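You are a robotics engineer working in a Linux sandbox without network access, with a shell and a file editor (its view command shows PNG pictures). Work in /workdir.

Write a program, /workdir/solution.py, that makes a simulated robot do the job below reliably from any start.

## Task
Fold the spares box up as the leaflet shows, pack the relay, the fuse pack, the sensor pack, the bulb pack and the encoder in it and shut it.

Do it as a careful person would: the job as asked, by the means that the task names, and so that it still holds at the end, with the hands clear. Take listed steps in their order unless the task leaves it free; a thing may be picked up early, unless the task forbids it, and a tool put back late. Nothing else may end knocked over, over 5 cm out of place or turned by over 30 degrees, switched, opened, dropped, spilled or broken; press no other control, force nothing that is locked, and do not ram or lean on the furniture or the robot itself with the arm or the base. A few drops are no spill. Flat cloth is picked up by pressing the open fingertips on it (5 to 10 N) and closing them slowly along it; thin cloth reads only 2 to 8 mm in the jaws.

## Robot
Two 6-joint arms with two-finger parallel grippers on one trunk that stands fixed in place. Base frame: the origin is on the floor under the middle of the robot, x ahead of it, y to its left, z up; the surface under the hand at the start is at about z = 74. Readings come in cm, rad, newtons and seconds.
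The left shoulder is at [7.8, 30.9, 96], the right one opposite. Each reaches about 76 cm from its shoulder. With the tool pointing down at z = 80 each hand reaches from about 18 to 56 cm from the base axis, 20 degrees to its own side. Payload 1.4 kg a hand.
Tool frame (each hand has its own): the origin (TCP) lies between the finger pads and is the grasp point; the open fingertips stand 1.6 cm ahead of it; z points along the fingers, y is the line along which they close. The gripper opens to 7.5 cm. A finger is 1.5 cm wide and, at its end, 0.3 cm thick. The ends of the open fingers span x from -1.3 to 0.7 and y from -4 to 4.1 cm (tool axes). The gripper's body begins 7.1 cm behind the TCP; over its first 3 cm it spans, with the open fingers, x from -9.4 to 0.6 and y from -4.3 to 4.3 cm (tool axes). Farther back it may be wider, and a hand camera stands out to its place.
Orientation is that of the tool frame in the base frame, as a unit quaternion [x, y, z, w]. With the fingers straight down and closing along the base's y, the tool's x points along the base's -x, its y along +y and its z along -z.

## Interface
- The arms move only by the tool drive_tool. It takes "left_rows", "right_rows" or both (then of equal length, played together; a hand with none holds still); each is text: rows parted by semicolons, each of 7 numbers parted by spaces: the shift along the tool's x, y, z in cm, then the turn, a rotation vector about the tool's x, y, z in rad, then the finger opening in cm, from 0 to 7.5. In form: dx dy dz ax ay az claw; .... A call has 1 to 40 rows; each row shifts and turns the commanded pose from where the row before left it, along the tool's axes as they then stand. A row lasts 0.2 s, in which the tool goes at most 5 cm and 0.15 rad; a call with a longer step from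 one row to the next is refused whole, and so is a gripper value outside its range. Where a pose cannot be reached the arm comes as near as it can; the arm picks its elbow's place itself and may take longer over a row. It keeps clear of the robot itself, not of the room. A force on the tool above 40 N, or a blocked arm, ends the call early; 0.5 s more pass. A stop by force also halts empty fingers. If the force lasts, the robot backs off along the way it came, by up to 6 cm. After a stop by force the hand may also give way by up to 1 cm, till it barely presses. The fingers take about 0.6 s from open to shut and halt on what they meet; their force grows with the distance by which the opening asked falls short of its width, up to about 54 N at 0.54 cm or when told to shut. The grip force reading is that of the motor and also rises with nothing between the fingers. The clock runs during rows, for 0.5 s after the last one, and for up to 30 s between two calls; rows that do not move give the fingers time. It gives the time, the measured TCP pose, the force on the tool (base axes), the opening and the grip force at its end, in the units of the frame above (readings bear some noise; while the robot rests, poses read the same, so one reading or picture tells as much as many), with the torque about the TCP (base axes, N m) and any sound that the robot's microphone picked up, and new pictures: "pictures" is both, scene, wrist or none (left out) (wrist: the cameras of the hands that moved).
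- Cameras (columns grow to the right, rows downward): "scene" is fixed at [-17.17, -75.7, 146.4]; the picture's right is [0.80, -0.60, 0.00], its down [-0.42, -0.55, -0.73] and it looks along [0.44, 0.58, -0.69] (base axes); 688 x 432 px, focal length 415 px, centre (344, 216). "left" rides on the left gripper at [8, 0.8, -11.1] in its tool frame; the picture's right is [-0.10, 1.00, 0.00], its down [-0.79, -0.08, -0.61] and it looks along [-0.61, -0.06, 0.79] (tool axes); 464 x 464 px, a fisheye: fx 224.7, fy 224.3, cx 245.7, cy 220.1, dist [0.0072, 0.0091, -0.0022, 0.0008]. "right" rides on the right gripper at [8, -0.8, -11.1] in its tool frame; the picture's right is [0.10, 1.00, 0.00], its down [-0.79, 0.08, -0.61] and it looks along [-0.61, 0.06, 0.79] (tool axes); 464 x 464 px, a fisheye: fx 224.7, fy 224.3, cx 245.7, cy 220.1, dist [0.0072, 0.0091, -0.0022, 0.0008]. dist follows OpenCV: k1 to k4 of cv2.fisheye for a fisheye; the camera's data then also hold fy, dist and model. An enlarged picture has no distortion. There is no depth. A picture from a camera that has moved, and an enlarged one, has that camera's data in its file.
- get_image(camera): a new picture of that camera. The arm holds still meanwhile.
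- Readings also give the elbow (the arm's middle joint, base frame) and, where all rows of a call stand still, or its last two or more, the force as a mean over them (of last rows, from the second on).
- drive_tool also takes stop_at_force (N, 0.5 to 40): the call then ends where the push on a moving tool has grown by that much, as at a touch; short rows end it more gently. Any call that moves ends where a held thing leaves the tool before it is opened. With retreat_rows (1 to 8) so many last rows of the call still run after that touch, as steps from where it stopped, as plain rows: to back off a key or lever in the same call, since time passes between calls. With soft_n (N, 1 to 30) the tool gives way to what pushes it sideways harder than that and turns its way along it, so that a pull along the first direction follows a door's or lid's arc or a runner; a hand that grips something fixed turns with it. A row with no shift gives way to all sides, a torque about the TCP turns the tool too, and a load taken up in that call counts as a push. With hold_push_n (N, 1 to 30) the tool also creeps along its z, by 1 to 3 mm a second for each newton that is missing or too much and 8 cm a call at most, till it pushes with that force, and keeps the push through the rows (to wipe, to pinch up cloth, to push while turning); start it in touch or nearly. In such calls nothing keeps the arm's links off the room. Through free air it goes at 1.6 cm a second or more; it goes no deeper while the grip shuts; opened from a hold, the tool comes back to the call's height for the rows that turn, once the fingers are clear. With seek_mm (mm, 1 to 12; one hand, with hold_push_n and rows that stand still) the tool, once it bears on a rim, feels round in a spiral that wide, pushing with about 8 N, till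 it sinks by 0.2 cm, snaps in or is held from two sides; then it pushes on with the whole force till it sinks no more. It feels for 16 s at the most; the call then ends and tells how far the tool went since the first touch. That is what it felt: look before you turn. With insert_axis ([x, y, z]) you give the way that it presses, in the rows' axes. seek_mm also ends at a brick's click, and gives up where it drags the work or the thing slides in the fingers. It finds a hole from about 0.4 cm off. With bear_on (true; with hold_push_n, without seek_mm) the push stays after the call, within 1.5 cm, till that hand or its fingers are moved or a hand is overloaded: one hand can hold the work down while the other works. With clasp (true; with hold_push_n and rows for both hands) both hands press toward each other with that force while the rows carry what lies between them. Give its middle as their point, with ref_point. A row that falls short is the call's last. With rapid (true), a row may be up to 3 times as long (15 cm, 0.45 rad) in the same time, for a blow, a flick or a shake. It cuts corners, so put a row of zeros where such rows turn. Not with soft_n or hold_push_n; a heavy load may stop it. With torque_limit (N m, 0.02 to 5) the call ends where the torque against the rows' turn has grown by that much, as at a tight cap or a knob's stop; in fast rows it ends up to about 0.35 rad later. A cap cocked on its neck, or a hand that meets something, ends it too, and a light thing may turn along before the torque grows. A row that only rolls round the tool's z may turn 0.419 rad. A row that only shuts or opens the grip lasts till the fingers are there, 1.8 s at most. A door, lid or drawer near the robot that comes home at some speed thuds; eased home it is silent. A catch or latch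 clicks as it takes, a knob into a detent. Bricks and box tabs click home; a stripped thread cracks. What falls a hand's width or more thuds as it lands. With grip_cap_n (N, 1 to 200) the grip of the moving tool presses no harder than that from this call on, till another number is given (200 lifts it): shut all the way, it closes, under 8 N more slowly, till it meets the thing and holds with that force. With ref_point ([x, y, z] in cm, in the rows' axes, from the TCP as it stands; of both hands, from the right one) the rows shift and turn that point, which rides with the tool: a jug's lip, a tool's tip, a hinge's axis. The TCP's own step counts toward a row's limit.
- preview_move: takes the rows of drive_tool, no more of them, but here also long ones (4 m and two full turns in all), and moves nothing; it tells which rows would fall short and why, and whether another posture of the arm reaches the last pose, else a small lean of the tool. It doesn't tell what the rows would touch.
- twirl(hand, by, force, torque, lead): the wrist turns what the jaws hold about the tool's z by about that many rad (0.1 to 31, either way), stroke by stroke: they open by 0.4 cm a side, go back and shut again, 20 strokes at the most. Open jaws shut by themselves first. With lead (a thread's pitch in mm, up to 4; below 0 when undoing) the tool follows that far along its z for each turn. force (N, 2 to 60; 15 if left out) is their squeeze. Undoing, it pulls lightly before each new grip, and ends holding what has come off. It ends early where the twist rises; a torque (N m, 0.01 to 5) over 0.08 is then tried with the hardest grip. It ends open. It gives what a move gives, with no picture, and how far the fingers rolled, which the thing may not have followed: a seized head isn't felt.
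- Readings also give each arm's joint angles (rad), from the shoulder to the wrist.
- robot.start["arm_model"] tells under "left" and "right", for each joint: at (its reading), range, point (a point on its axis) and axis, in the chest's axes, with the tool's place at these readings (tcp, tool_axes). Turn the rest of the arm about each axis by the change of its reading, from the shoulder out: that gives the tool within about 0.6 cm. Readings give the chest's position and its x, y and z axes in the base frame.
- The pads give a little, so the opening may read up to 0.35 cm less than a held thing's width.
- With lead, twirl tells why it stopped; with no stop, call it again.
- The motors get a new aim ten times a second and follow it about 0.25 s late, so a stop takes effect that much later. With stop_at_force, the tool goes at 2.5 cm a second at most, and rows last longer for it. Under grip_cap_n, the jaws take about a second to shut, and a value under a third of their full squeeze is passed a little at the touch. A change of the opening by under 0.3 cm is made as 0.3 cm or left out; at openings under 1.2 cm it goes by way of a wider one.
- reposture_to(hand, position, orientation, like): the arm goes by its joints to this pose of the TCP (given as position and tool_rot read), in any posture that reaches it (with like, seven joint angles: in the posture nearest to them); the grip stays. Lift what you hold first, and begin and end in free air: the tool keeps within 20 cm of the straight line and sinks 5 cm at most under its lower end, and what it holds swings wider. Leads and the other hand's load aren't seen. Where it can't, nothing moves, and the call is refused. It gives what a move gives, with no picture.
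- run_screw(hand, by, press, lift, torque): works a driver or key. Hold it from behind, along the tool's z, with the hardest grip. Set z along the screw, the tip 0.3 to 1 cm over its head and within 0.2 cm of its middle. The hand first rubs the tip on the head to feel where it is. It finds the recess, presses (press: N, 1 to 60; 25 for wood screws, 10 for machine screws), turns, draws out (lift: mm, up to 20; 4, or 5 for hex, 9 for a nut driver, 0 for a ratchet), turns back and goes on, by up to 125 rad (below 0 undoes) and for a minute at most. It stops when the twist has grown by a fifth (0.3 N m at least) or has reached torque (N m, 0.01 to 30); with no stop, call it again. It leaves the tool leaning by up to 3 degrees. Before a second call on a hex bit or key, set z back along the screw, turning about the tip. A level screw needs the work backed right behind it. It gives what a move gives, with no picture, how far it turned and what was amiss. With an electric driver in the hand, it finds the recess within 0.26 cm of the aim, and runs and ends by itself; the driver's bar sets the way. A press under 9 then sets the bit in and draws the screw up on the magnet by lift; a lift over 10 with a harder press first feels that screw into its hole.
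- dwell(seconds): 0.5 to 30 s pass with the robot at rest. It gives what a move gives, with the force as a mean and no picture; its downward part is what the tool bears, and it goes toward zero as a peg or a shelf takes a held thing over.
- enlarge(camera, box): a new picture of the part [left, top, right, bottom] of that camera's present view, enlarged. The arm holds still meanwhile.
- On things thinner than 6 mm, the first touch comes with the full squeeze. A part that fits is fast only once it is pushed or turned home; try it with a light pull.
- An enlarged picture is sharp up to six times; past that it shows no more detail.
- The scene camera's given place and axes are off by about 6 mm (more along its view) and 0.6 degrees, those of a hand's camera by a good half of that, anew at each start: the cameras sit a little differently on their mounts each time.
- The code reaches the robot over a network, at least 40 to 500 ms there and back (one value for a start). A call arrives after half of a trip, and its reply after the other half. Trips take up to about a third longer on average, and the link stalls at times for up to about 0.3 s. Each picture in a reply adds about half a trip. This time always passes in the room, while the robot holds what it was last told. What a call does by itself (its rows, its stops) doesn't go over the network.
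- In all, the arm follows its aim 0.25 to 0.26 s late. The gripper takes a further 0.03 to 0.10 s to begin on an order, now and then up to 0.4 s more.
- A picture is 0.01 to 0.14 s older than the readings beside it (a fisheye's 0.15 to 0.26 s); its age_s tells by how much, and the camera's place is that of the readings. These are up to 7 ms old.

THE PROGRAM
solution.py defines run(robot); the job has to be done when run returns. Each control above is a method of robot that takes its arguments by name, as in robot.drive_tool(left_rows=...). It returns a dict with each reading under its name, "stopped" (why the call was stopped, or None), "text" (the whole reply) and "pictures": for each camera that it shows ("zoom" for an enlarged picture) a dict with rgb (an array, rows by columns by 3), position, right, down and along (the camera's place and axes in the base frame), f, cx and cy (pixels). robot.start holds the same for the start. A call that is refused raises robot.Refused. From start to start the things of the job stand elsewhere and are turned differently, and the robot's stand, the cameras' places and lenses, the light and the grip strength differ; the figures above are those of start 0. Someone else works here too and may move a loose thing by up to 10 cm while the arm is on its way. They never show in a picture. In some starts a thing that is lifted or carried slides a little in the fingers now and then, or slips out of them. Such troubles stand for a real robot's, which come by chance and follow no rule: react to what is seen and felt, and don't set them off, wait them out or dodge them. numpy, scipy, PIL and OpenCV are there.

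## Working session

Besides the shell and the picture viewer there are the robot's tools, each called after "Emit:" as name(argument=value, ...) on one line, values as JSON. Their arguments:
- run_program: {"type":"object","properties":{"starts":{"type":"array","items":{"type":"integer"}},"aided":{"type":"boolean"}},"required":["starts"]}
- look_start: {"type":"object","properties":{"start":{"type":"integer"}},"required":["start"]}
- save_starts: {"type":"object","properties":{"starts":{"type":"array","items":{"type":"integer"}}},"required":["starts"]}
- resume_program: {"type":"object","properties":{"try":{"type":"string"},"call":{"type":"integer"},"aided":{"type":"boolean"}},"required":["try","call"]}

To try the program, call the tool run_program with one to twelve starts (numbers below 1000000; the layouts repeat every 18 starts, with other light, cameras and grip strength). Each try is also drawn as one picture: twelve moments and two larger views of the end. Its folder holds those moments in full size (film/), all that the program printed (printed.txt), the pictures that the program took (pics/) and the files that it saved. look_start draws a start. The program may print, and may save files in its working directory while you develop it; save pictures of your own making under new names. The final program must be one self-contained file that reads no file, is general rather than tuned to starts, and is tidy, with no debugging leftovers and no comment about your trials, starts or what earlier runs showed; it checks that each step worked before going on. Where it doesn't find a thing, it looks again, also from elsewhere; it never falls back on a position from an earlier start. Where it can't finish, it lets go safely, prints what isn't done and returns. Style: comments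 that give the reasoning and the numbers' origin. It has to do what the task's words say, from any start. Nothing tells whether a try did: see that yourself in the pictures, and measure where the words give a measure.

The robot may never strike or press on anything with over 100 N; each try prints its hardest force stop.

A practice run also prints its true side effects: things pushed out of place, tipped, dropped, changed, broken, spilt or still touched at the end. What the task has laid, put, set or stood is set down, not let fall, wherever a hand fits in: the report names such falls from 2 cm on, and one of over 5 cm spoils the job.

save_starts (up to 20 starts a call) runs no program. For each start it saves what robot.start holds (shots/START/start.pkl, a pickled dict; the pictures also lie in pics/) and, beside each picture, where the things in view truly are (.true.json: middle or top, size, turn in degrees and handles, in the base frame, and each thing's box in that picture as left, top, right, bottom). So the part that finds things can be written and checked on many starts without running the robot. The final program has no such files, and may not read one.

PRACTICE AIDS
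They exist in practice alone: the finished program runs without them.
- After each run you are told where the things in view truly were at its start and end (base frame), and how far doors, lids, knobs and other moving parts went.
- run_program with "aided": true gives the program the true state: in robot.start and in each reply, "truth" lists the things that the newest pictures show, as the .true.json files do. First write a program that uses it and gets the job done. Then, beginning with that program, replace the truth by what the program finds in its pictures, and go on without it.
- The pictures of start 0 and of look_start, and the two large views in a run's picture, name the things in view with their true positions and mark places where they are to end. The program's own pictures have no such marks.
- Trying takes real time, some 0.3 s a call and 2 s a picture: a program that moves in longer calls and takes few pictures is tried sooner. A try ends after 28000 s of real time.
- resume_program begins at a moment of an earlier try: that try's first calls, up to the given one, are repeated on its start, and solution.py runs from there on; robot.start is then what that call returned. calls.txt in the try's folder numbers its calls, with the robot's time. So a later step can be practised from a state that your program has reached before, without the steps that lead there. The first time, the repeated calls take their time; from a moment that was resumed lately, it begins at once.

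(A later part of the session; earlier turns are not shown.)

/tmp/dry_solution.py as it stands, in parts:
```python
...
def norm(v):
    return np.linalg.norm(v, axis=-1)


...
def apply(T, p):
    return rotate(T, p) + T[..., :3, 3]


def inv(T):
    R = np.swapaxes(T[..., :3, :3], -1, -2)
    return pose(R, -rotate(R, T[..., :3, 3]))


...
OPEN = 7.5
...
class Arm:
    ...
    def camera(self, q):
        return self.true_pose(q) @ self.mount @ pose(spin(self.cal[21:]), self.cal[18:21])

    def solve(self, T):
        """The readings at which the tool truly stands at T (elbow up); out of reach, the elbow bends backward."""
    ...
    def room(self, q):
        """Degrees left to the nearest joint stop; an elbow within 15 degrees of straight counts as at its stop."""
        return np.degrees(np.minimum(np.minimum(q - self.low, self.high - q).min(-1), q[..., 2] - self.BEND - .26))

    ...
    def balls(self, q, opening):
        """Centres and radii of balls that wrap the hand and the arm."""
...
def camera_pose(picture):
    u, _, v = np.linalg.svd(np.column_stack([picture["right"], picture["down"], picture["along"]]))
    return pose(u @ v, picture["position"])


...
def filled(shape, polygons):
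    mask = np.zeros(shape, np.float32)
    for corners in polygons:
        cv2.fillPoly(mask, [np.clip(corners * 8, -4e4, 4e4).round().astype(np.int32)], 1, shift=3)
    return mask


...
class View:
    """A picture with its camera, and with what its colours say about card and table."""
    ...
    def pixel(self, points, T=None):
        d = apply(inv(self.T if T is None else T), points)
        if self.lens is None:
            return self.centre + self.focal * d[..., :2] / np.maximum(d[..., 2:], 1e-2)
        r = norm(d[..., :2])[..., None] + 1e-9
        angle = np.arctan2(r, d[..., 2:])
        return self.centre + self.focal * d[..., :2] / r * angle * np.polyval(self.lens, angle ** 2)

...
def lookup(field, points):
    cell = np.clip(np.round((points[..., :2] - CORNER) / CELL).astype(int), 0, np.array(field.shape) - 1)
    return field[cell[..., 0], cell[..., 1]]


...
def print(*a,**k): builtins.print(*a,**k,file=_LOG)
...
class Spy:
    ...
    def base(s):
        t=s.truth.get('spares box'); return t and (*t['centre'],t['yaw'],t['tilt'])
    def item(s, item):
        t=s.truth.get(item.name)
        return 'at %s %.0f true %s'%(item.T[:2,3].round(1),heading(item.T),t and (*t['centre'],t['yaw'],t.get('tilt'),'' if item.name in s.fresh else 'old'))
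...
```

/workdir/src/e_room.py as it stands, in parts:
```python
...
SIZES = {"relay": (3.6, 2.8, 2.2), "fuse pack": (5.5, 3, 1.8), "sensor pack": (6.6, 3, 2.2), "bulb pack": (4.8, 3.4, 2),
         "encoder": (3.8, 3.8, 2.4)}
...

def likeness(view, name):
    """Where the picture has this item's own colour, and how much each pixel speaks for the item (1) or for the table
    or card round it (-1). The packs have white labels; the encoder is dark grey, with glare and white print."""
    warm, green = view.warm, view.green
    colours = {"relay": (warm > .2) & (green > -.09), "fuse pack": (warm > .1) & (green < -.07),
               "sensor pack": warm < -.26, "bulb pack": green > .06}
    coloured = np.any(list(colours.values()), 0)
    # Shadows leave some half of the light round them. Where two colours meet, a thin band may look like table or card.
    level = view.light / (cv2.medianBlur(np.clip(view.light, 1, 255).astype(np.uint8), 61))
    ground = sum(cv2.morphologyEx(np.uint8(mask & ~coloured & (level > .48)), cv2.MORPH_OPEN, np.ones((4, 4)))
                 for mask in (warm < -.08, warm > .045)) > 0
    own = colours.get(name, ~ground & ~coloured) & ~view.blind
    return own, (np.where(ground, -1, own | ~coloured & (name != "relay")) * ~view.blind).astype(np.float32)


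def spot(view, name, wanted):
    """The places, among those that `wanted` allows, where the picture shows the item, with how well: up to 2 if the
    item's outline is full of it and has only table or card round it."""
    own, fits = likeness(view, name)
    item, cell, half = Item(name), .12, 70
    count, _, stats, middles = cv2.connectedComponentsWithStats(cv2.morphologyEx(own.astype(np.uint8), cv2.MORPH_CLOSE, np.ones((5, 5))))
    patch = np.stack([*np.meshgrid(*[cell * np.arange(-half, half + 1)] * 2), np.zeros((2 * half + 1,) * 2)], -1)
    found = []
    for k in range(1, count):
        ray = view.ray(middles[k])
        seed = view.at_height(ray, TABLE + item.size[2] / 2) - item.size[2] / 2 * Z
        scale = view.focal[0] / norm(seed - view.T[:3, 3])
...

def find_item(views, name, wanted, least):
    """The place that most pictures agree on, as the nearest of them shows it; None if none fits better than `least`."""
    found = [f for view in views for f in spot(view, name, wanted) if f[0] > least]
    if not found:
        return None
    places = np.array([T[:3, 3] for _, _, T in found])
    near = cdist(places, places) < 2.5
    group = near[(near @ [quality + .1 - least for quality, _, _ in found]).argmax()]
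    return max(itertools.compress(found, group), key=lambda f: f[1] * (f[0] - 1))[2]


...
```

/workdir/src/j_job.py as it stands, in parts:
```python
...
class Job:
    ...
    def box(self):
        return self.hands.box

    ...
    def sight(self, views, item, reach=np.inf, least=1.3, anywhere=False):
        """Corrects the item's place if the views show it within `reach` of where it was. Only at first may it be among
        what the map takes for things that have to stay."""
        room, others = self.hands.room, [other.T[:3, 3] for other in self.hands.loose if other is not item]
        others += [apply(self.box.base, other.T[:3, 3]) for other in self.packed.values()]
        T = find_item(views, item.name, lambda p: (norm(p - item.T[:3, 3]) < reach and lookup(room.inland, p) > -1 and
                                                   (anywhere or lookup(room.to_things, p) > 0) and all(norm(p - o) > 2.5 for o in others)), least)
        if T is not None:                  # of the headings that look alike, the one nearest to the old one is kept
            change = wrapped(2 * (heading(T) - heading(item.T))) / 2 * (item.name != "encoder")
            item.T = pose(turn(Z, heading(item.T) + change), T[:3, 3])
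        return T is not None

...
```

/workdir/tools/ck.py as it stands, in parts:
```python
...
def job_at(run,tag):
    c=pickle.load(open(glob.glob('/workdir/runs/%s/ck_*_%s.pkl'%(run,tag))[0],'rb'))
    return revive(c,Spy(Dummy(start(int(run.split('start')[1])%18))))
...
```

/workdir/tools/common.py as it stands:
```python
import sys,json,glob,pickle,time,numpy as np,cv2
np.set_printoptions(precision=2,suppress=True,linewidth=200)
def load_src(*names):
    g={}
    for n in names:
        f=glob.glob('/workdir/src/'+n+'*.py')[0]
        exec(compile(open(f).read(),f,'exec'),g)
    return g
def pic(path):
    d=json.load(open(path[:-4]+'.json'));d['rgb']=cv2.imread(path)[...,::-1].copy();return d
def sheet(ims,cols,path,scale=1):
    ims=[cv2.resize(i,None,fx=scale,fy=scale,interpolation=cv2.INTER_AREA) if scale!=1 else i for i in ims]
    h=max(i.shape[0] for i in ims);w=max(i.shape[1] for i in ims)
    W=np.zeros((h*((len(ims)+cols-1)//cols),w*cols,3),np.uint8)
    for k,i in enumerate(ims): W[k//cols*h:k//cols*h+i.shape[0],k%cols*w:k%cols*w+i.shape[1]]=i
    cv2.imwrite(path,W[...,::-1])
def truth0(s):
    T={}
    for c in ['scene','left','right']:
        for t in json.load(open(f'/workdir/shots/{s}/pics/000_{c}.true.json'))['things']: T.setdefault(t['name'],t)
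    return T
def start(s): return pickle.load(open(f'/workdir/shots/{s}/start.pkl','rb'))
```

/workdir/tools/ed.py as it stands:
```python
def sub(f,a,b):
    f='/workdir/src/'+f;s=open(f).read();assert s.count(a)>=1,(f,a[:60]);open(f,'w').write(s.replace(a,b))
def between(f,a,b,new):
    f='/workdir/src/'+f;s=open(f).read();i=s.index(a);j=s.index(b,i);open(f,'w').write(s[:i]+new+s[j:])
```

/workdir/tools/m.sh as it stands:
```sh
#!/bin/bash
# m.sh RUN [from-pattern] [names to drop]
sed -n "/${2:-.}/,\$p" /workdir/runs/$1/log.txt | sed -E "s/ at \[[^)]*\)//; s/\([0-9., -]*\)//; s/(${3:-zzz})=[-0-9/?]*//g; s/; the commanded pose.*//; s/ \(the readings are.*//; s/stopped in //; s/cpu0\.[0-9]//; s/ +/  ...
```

View /workdir/pics/a.png

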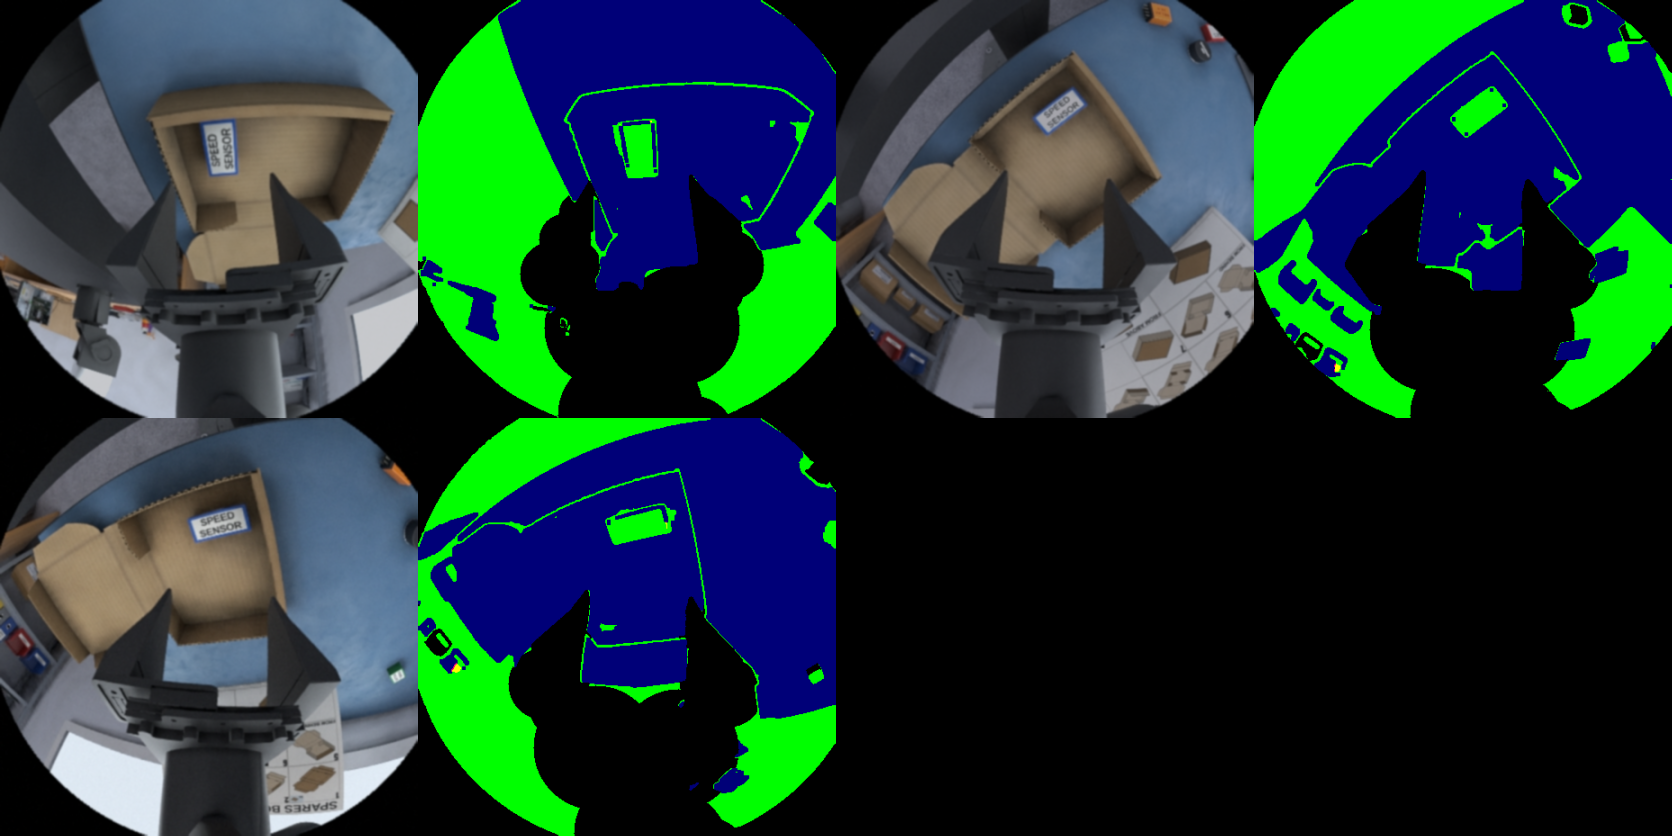

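```bash
cd /workdir/tools; export OMP_NUM_THREADS=1 OPENBLAS_NUM_THREADS=1; ls ../runs/048_start3/pics | tail -8; ls ../runs/048_start3/pics/*.png | wc -l; ./m.sh 048_start3 'packing the' 'front|top|inner|Rfe|Lfe|Rside|Lside|Rbe|Lbe' | head -34 | cut -c1-160; grep "put off" ../runs/048_start*/log.txt | cut -c1-200
```

```text
751_left.json
751_left.png
752_left.json
752_left.png
754_left.json
754_left.png
767_left.json
767_left.png
123
===== packing the items
('Shut', -2.5, -42, 'right', -1, 30) ('Press', , 'left', 30, 0, -90) cost 5.3
carry sensor pack ('Carry', 'left', 0, 0, 3) [48.58 22.53] -> [32.59 -5.39]
 seen off by [0.49 0.31] -6
 width 2.98 tip [ 0.21 -0.11 0.13]
 look[460 1039s] l ok d [ 0.06 0.24 -0.04] -0.3 back=20/20 flap=94/88? Rwing=85/84? Lwing=91/89? 
 put off by [-0.02 0.27]
carry fuse pack ('Carry', 'left', 0, 0, 3) [40.51 25.36] -> [37.33 -3.91]
 seen off by [0.28 0.28] -0
 width 2.96 tip [ 0.23 -0.28 0.17]
 look[490 1109s] l ok d [-0.3 0.03 -0.01] -0.4 back=20/20? flap=94/88? Rwing=85/84? Lwing=91/89? 
 put off by [-0.2 0.03]
carry bulb pack ('Carry', 'left', 0, 15, 3) [30.06 27.79] -> [42.43 -2.39]
 seen off by [-0.04 -0.05] 2
 width 3.32 tip [-0.36 -0.1 0.76]
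 look[508 1135s] l ok d [-0.01 0.12 -0.02] 0.1 back=20/20 flap=94/88? Rwing=85/84? Lwing=91/89? 
 put off by [-0.43 -0.19]
carry encoder ('Carry', 'left', 0, 30, 3) [65.15 24.48] -> [ 39.49 -11.72]
 seen off by [1.43 0.28] 0
 width 3.71 tip [-0.08 -0.13 0.68]
 look[526 1163s] l ok d [-0.02 0.06 0.08] 0.1 back=21/20 flap=94/88? Rwing=85/84? Lwing=91/89? 
 put off by [-0.21 -0.15]
carry relay ('Carry', 'left', 0, 15, 3) [30.45 17.45] -> [ 34.69 -13.02]
 seen off by [-0.06 0.24] -0
 width 2.75 tip [-0.03 0.41 0.44]
 look[546 1194s] l ok d [-0.06 0.02 -0.05] -0.0 back=20/20 flap=94/88? Rwing=85/84 Lwing=91/89? 
 put off by [-0.44 -0.21]
CK 554 s7 1203s
 cpu 8
===== shutting the lid
('Shut', -2.5, -42, 'right', -1, 30) ('Press', , 'left', 30, -32, -45) cost 5.1
 look[558 1212s] l ok d [-0.13 -0.06 0.02] 0.2 back=20/20? flap=94/88 Rwing=84/84 Lwing=91/89? 
 holder at [ 2.69 -8.03 4.78]
 look[563 1218s] r ok d [-0.14 -0.27 -0.02] 0.1 back=19/20? flap=92/88 Rwing=83/84 Lwing=91/89? 
../runs/048_start3/log.txt:   put off by [-0.02  0.27] at [32.3 -5.7] 108 true (33.6, -5.6, 75.4, -76.0, 0, '')
../runs/048_start3/log.txt:   put off by [-0.2   0.03] at [37.7 -4.1] 104 true (38.3, -4.3, 75.2, -79.0, 0, '')
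../runs/048_start3/log.txt:   put off by [-0.43 -0.19] at [42.8 -2.9] 14 true (43.0, -2.4, 75.3, 102.0, 0, '')
../runs/048_start3/log.txt:   put off by [-0.21 -0.15] at [ 39.7 -11.9] 103 true (40.2, -11.7, 75.5, -79.0, 0, '')
../runs/048_start3/log.txt:   put off by [-0.44 -0.21] at [ 35.1 -13.4] 104 true (35.5, -13.2, 75.4, 102.0, 0, '')
../runs/048_start4/log.txt:   put off by [0.01 0.7 ] at [24.3 27.5] 94 true (27.3, 26.3, 75.1, 87.0, 0, '')
../runs/048_start4/log.txt:   put off by [-0.03 -0.1 ] at [62.5  7.6] 180 true (64.2, 4.3, 74.9, -4.0, 0, '')
../runs/048_start4/log.txt:   put off by [-1.05  0.34] at [ 31.  -17.4] 104 true (31.8, -18.7, 75.4, -81.0, 0, '')
../runs/048_start4/log.txt:   put off by [-0.67 -0.02] at [ 35.8 -15.1] 104 true (36.3, -16.9, 75.2, -80.0, 0, '')
../runs/048_start4/log.txt:   put off by [-0.56  0.16] at [ 40.4 -13.5] 106 true (41.1, -15.0, 75.3, -78.0, 0, '')
../runs/048_start4/log.txt:   put off by [-0.43 -0.31] at [ 33.1 -23.2] 104 true (32.7, -24.0, 75.5, 155.0, 0, '')
../runs/048_start4/log.txt:   put off by [ 0.06 -0.18] at [ 37.6 -22.2] 102 true (37.7, -23.5, 75.4, -81.0, 0, '')
```

```bash
cd /workdir/tools; export OMP_NUM_THREADS=1 OPENBLAS_NUM_THREADS=1; cat > t9.py <<'E'
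from ck import *
import ck
def view(job,run,f,blur=0):
    p=pic('/workdir/runs/%s/pics/%s.png'%(run,f));cam=f.split('_')[1]
    if blur: p['rgb']=cv2.GaussianBlur(p['rgb'],(0,0),blur)
    a=job.hands.arm[cam];cal=a.cal;a.cal=0*cal;q=a.solve(camera_pose(p)@inv(a.mount));a.cal=cal
    c,r=a.balls(q,OPEN);return View(p,a.camera(q),c,r+.5)
def names(run,lo,hi): return [os.path.basename(f)[:-4] for f in sorted(glob.glob('/workdir/runs/%s/pics/*.png'%run)) if lo<=int(os.path.basename(f)[:3])<=hi and 'scene' not in f]
if __name__=='__main__':
  for run,tag,lo,hi in (('048_start3','s7',505,620),('048_start4','s7',735,900),('048_start6','s6',612,625)):
    job=job_at(run,tag);box=job.box
    print(run,names(run,lo,hi))
    for f in names(run,lo,hi):
        out=''
        for blur in (0,1.0,1.4):
            v=view(job,run,f,blur)
            for n in SIZES:
                r=spot(v,n,lambda p:(abs(apply(inv(box.base),p)[:2])<(9,8)).all())
                out+=' %4s'%('%.1f'%max(x[0] for x in r)+'*'*(len(r)-1) if r else '-')
            out+=' |'
        print(f.ljust(10),out)
E
python3 t9.py
```

```text
048_start3 ['506_left', '513_left', '519_left', '521_left', '524_right', '526_right', '529_left', '532_right', '536_left', '538_left', '544_left', '552_left', '554_left', '562_left', '571_left', '573_left', '581_left', '589_left', '591_left', '593_left', '601_left', '610_left', '614_left', '619_right']
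506_left       -    -    -    -    - |    -    -    -    -    - |    -    -    -    -    - |
513_left       -    -  1.0    -    - |    -    -  1.0    -    - |    -    -  1.0    -    - |
519_left       -    -    -    -  1.2 |    -    -    -    -  1.1 |    -    -    -    -  1.0 |
521_left       -    -    -    -  1.2 |    -    -    -    -  1.1 |    -    -    -    -  1.0 |
524_right      -    -    -    - 1.1* |    -    -    -    -  1.0 |    -    -    -    -    - |
526_right      -    -    -    -  1.2 |    -    -    -    -  1.2 |    -    -    -    -  1.2 |
529_left       -    -    -    -  1.3 |    -    -    -    -  1.3 |    -    -    -    -  1.3 |
532_right      -    -    -    -    - |    -    -    -    -    - |    -    -    -    -    - |
536_left       -    -  1.3    -  1.1 |    -    -  1.2    -  1.0 |    -    -  1.1    -    - |
538_left       -    -    -    -    - |    -    -    -    -    - |    -    -    -    -    - |
544_left       -  1.2    -    -    - |    -  1.2    -    -    - |    -  1.2    -    -    - |
552_left       -  1.7    -    -    - |    -  1.6    -    -    - |    -  1.6    -    -    - |
554_left       -    -    -    -    - |    -    -    -    -    - |    -    -    -    -    - |
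562_left       -  1.3    -    -    - |    -  1.3    -    -    - |    -  1.2    -    -    - |
571_left       -  1.2    -  1.4  1.4 |    -  1.2    -  1.4  1.4 |    -  1.3    - 1.4*  1.4 |
573_left       -    -    -    -    - |    -    -    -    -    - |    -    -    -    -    - |
581_left       -  1.6    -  1.4 1.2* |    -  1.6    - 1.4* 1.2* |    -  1.7    -  1.3 1.2* |
589_left       -  1.6    -  1.4 1.9** |    -  1.6    -  1.4 1.8** |    -  1.6    - 1.4* 1.8** |
591_left       -    -    -    -    - |    -    -    -    -    - |    -    -    -    -    - |
593_left       -    -    -    -    - |    -    -    -    -    - |    -    -    -    -  1.0 |
601_left       -  1.6  1.7  1.6 1.7** |    -  1.6    -  1.5 1.7* |    -  1.6    -  1.5 1.7* |
610_left     1.5  1.7  1.6  1.5 1.8* |  1.5  1.6    -  1.4 1.8* |  1.5  1.6    -  1.4 1.7* |
614_left     1.3    -    -    -    - |  1.3    -    -    -    - |  1.3    -    -  1.0    - |
619_right      -    -  1.2    -    - |    -    -    -  1.0    - |    -  1.1    -  1.1    - |
048_start4 ['736_left', '745_left', '753_left', '756_right', '759_left', '767_left', '774_left', '776_left', '779_right', '788_right', '796_right', '798_right', '800_right', '802_right', '804_right', '806_right', '808_right', '810_right', '812_right', '814_right', '817_left', '820_right', '822_right', '824_right', '826_right', '830_left', '832_left', '835_right', '837_right', '840_left', '843_right', '846_left', '848_left', '850_left', '856_right', '859_left', '862_right', '871_right', '879_right', '884_left', '889_right']
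736_left       -    -    -    -    - |    -    -    -    -    - |    -    -    -    -    - |
745_left       -    -    -    -  1.2 |    -    -    -    -  1.1 |    -    -    -    -  1.1 |
753_left       -    -    -    -  1.2 |    -    -    -    -  1.2 |    -    -    -    -  1.2 |
756_right      -  1.6    -    -    - |    -  1.4    -    -    - |    -    -    -    -    - |
759_left       -    -    -    -    - |    -    -    -    -    - |    -    -    -    -    - |
767_left       -    -    -    -    - |    -    -    -    -    - |    -    -    -    -    - |
774_left       -    -    -    -    - |    -    -    -    -    - |    -    -    -    -    - |
776_left       -  1.7    -  1.6  1.0 |    -  1.6    -  1.6    - |    -  1.6    -  1.6    - |
779_right      -    -    -    -  1.7 |    -    -    -    -  1.7 |    -    -    -    -  1.7 |
788_right      -  1.3    -  1.5    - |    -  1.4    -  1.4    - |    -  1.4    -  1.4    - |
796_right      -  1.3    -  1.5    - |    -  1.4    -  1.4    - |    -  1.4    -  1.4    - |
798_right      -  1.3    -  1.6    - |    -  1.2    -  1.6    - |    -  1.3    -  1.6    - |
800_right      -    -    -  1.2    - |    -  1.1    -  1.2    - |    -  1.2    -  1.2    - |
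802_right      -  1.1    -    -    - |    -  1.1    -    -    - |    -    -    -    -    - |
804_right      -  1.4    -  1.5    - |    -  1.3    -  1.4    - |    -    -    -  1.4    - |
806_right      -    -    -    -    - |    -    -    -    -    - |    -    -    -    -    - |
808_right      -  1.7    -  1.7    - |    -  1.5    -  1.6    - |    -  1.5    -  1.6    - |
810_right      -    -    -    -    - |    -    -    -    -    - |    -    -    -    -    - |
812_right      -    -    -    -    - |    -    -    -    -  1.0 |    -    -    -    -  1.0 |
814_right      -    -    -    -    - |    -    -    -    -    - |    -    -    -    -    - |
817_left       -    -    -    -    - |    -    -    -    -    - |    -    -    -    -    - |
820_right      -    -    -    -    - |    -    -    -    -    - |    -    -    -    -    - |
822_right      -  1.1    -  1.4    - |    -  1.1    -  1.4    - |    -    -    -  1.4    - |
824_right      -  1.6    -    -    - |    -  1.5    -    -    - |    -  1.3    -    -    - |
826_right      -    -    -    -    - |    -    -    -    -    - |    -    -    -    -    - |
830_left       -    -    -    -  1.2 |    -    -    -    -  1.1 |    -    -    -    -  1.2 |
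832_left       -    -    -    -    - |    -    -    -    -    - |    -    -    -    -    - |
835_right      -  1.5    -  1.0    - |    -  1.4    -    -    - |    -  1.4    -    -    - |
837_right      -    -    -    -    - |    -    -    -    -    - |    -    -    -    -    - |
840_left       -    -    -    -    - |    -    -    -    -    - |    -    -    -    -    - |
843_right      -    -    -    -    - |    -    -    -    -    - |    -    -    -    -    - |
846_left       -    -    -    -    - |    -    -    -    -    - |    -    -    -    -    - |
848_left       -    -    -    -  1.3 |    -    -    -    -  1.4 |    -    -    -    -  1.4 |
850_left       -    -    -    -    - |    -    -    -    -    - |    -    -    -    -    - |
856_right      -  1.6    -  1.7  1.1 |    -  1.4    -  1.7  1.0 |    -    -    -  1.6  1.0 |
859_left       -    -    -    -  1.3 |    -    -    -    -  1.3 |    -    -    -    -  1.3 |
862_right      -    -    -    -    - |    -    -    -    -    - |    -    -    -    -    - |
871_right      -  1.8    -  1.6 1.3* |    -  1.7    -  1.6 1.3* |    -  1.7    -  1.6 1.3* |
879_right    1.7  1.5    -  1.5 1.3* |  1.7  1.5    -  1.5 1.3* |  1.7 1.4*    -  1.5 1.3* |
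884_left       -  1.2    -  1.0    - |    -    -    -  1.0    - |    -    -    -    -    - |
889_right    1.0    -    -    -    - |  1.0    -    -    -    - |  1.0    -    -    -    - |
048_start6 ['617_left', '620_right', '622_right', '624_right']
617_left       -    -    -    -  1.1 |    -    -    -    -  1.1 |    -    -    -    -  1.1 |
620_right      -    -    -    -  1.2 |    -    -    -    -  1.1 |    -    -    -    -    - |
622_right      -    -    -    -  1.2 |    -    -    -    -  1.2 |    -    -    -    -  1.1 |
624_right      -    -    -    - 1.1* |    -    -    -    -    - |    -    -    -    -    - |
```

```bash
cd /workdir/tools; export OMP_NUM_THREADS=1 OPENBLAS_NUM_THREADS=1; cat > t10.py <<'E'
from t9 import *
ims=[]
for run,tag,fs in (('048_start3','s7',['521_left','526_right','589_left']),('048_start4','s7',['776_left','808_right']),('048_start6','s6',['617_left'])):
    job=job_at(run,tag)
    for f in fs:
        v=view(job,run,f);c=v.pixel(job.box.base[None,:3,3])[0].astype(int);c=np.clip(c,100,363);S=np.s_[c[1]-100:c[1]+100,c[0]-100:c[0]+100]
        own,fits=likeness(v,'sensor pack')
        bh=cv2.morphologyEx(v.warm,cv2.MORPH_BLACKHAT,np.ones((9,9),np.uint8))
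        ims+=[np.clip(v.rgb[S],0,255).astype(np.uint8),np.stack([(v.warm[S]<t)*255 for t in (-.26,-.18,-.1)],-1).astype(np.uint8),np.stack([own*255,(fits>0)*255,(fits<0)*120],-1).astype(np.uint8)[S]]
sheet(ims,6,'/workdir/pics/a.png',1.25)
E
python3 t10.py
```

```text
(no output)
```

View /workdir/pics/a.png

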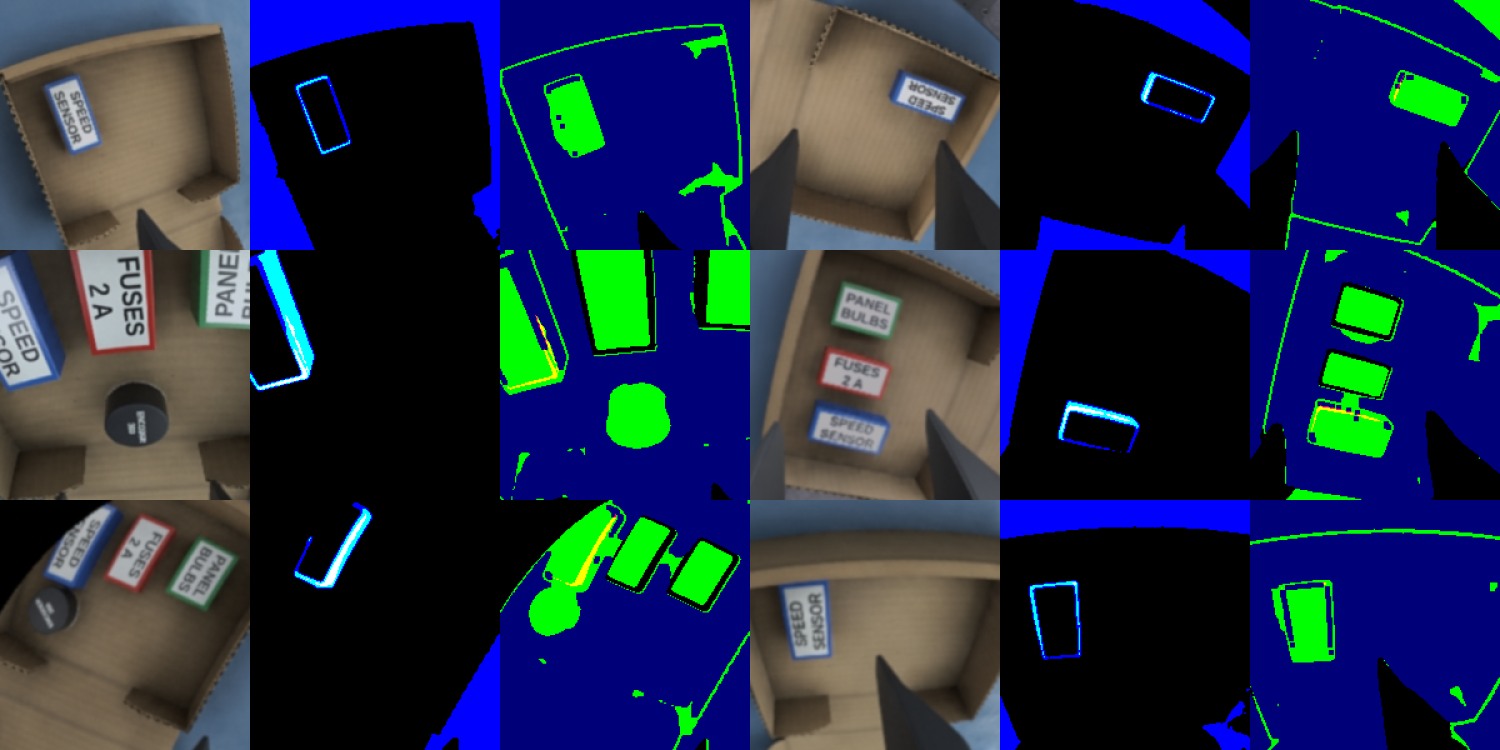

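```bash
cd /workdir/tools; export OMP_NUM_THREADS=1 OPENBLAS_NUM_THREADS=1; cp -r ../src ../src_048; python3 - <<'E'
from ed import *
sub('e_room.py','def likeness(view, name):','def likeness(view, name, box):')
sub('e_room.py','''    warm, green = view.warm, view.green
    colours =''','''    warm, green = view.warm, view.green
    # Light from the card dulls the blue of a pack in the box, but there it can't be taken for the table's blue.
    hollow = apply(box.base, list(itertools.product(np.linspace(-9, 9, 5), np.linspace(-7.4, 7.4, 5), (0, 2.4))))
    boxed = filled(warm.shape, [cv2.convexHull(view.pixel(hollow).astype(np.float32))]) > 0
    colours =''')
sub('e_room.py','"sensor pack": warm < -.26,','"sensor pack": warm < np.where(boxed, -.07, -.26),')
sub('e_room.py','def spot(view, name, wanted):','def spot(view, name, box, wanted):')
sub('e_room.py','own, fits = likeness(view, name)','own, fits = likeness(view, name, box)')
sub('e_room.py','def find_item(views, name, wanted, least):','def find_item(views, name, box, wanted, least):')
sub('e_room.py','spot(view, name, wanted) if','spot(view, name, box, wanted) if')
sub('j_job.py','T = find_item(views, item.name, lambda p: (norm(p - item.T[:3, 3]) < reach and lookup(room.inland, p) > -1 and\n                                                   (anywhere','T = find_item(views, item.name, self.box, lambda p: (norm(p - item.T[:3, 3]) < reach and lookup(room.inland, p) > -1 and\n                                                             (anywhere')
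E
sed -i 's/spot(v,n,lambda/spot(v,n,box,lambda/' t9.py; python3 t9.py | awk '{print $1,$2,$3,$4,$5,$6,"|",$8,$9,$10,$11,$12,"|",$16}' | column -t | grep -v -E "^[0-9a-z_]+ +- +- +- +- +- " | cut -c1-120; grep -n "find_item\|spot(\|likeness" ../src/*.py *.py | grep -v "^t[0-9]*\.py\|^i[0-9]" | cut -c1-140
```

```text
../src/e_room.py:24:def likeness(view, name, box):
../src/e_room.py:42:def spot(view, name, box, wanted):
../src/e_room.py:45:    own, fits = likeness(view, name, box)
../src/e_room.py:77:def find_item(views, name, box, wanted, least):
../src/e_room.py:79:    found = [f for view in views for f in spot(view, name, box, wanted) if f[0] > least]
../src/j_job.py:79:        T = find_item(views, item.name, self.box, lambda p: (norm(p - item.T[:3, 3]) < reach and lookup(room.inland, p) >bash: column: command not found
```

```bash
cd /workdir/tools; export OMP_NUM_THREADS=1 OPENBLAS_NUM_THREADS=1; python3 t9.py | grep -v "^048" | awk '{printf "%s:%s/%s  ", $1,$4,$16}'
```

```text
506_left:-/-  513_left:1.1/1.1  519_left:1.6/1.5  521_left:1.6/1.4  524_right:1.6/1.5  526_right:1.7/1.6  529_left:1.6/1.6  532_right:-/-  536_left:1.5/1.3  538_left:-/-  544_left:1.4/1.3  552_left:1.3/1.2  554_left:-/-  562_left:1.4*/1.4  571_left:1.5/1.4  573_left:-/-  581_left:1.6/1.5  589_left:1.6/1.5  591_left:-/-  593_left:-/-  601_left:1.7/1.6  610_left:1.7/1.6  614_left:1.4/1.3  619_right:1.4/1.3  736_left:-/-  745_left:1.5/1.5  753_left:1.3/1.2  756_right:1.4/1.2  759_left:-/-  767_left:1.5/1.5  774_left:1.2/1.2  776_left:1.4/1.3  779_right:-/-  788_right:1.4/1.3  796_right:1.3/1.2  798_right:1.2/1.1  800_right:1.2/1.2  802_right:1.1/1.1  804_right:1.2/1.1  806_right:1.3/1.3  808_right:1.0/-  810_right:-/-  812_right:1.3/1.2  814_right:-/-  817_left:-/-  820_right:-/-  822_right:-/-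  824_right:1.1/1.1  826_right:-/-  830_left:1.3/1.3  832_left:1.1/1.1  835_right:-/-  837_right:-/-  840_left:-/-  843_right:-/-  846_left:-/-  848_left:1.4/-  850_left:-/-  856_right:1.2/1.1  859_left:1.5/-  862_right:-/-  871_right:1.2/1.1  879_right:1.1/1.1  884_left:1.3/1.2  889_right:1.1/1.5  617_left:1.4/1.4  620_right:1.3/1.1  622_right:1.5/1.5  624_right:1.6/1.5  
```

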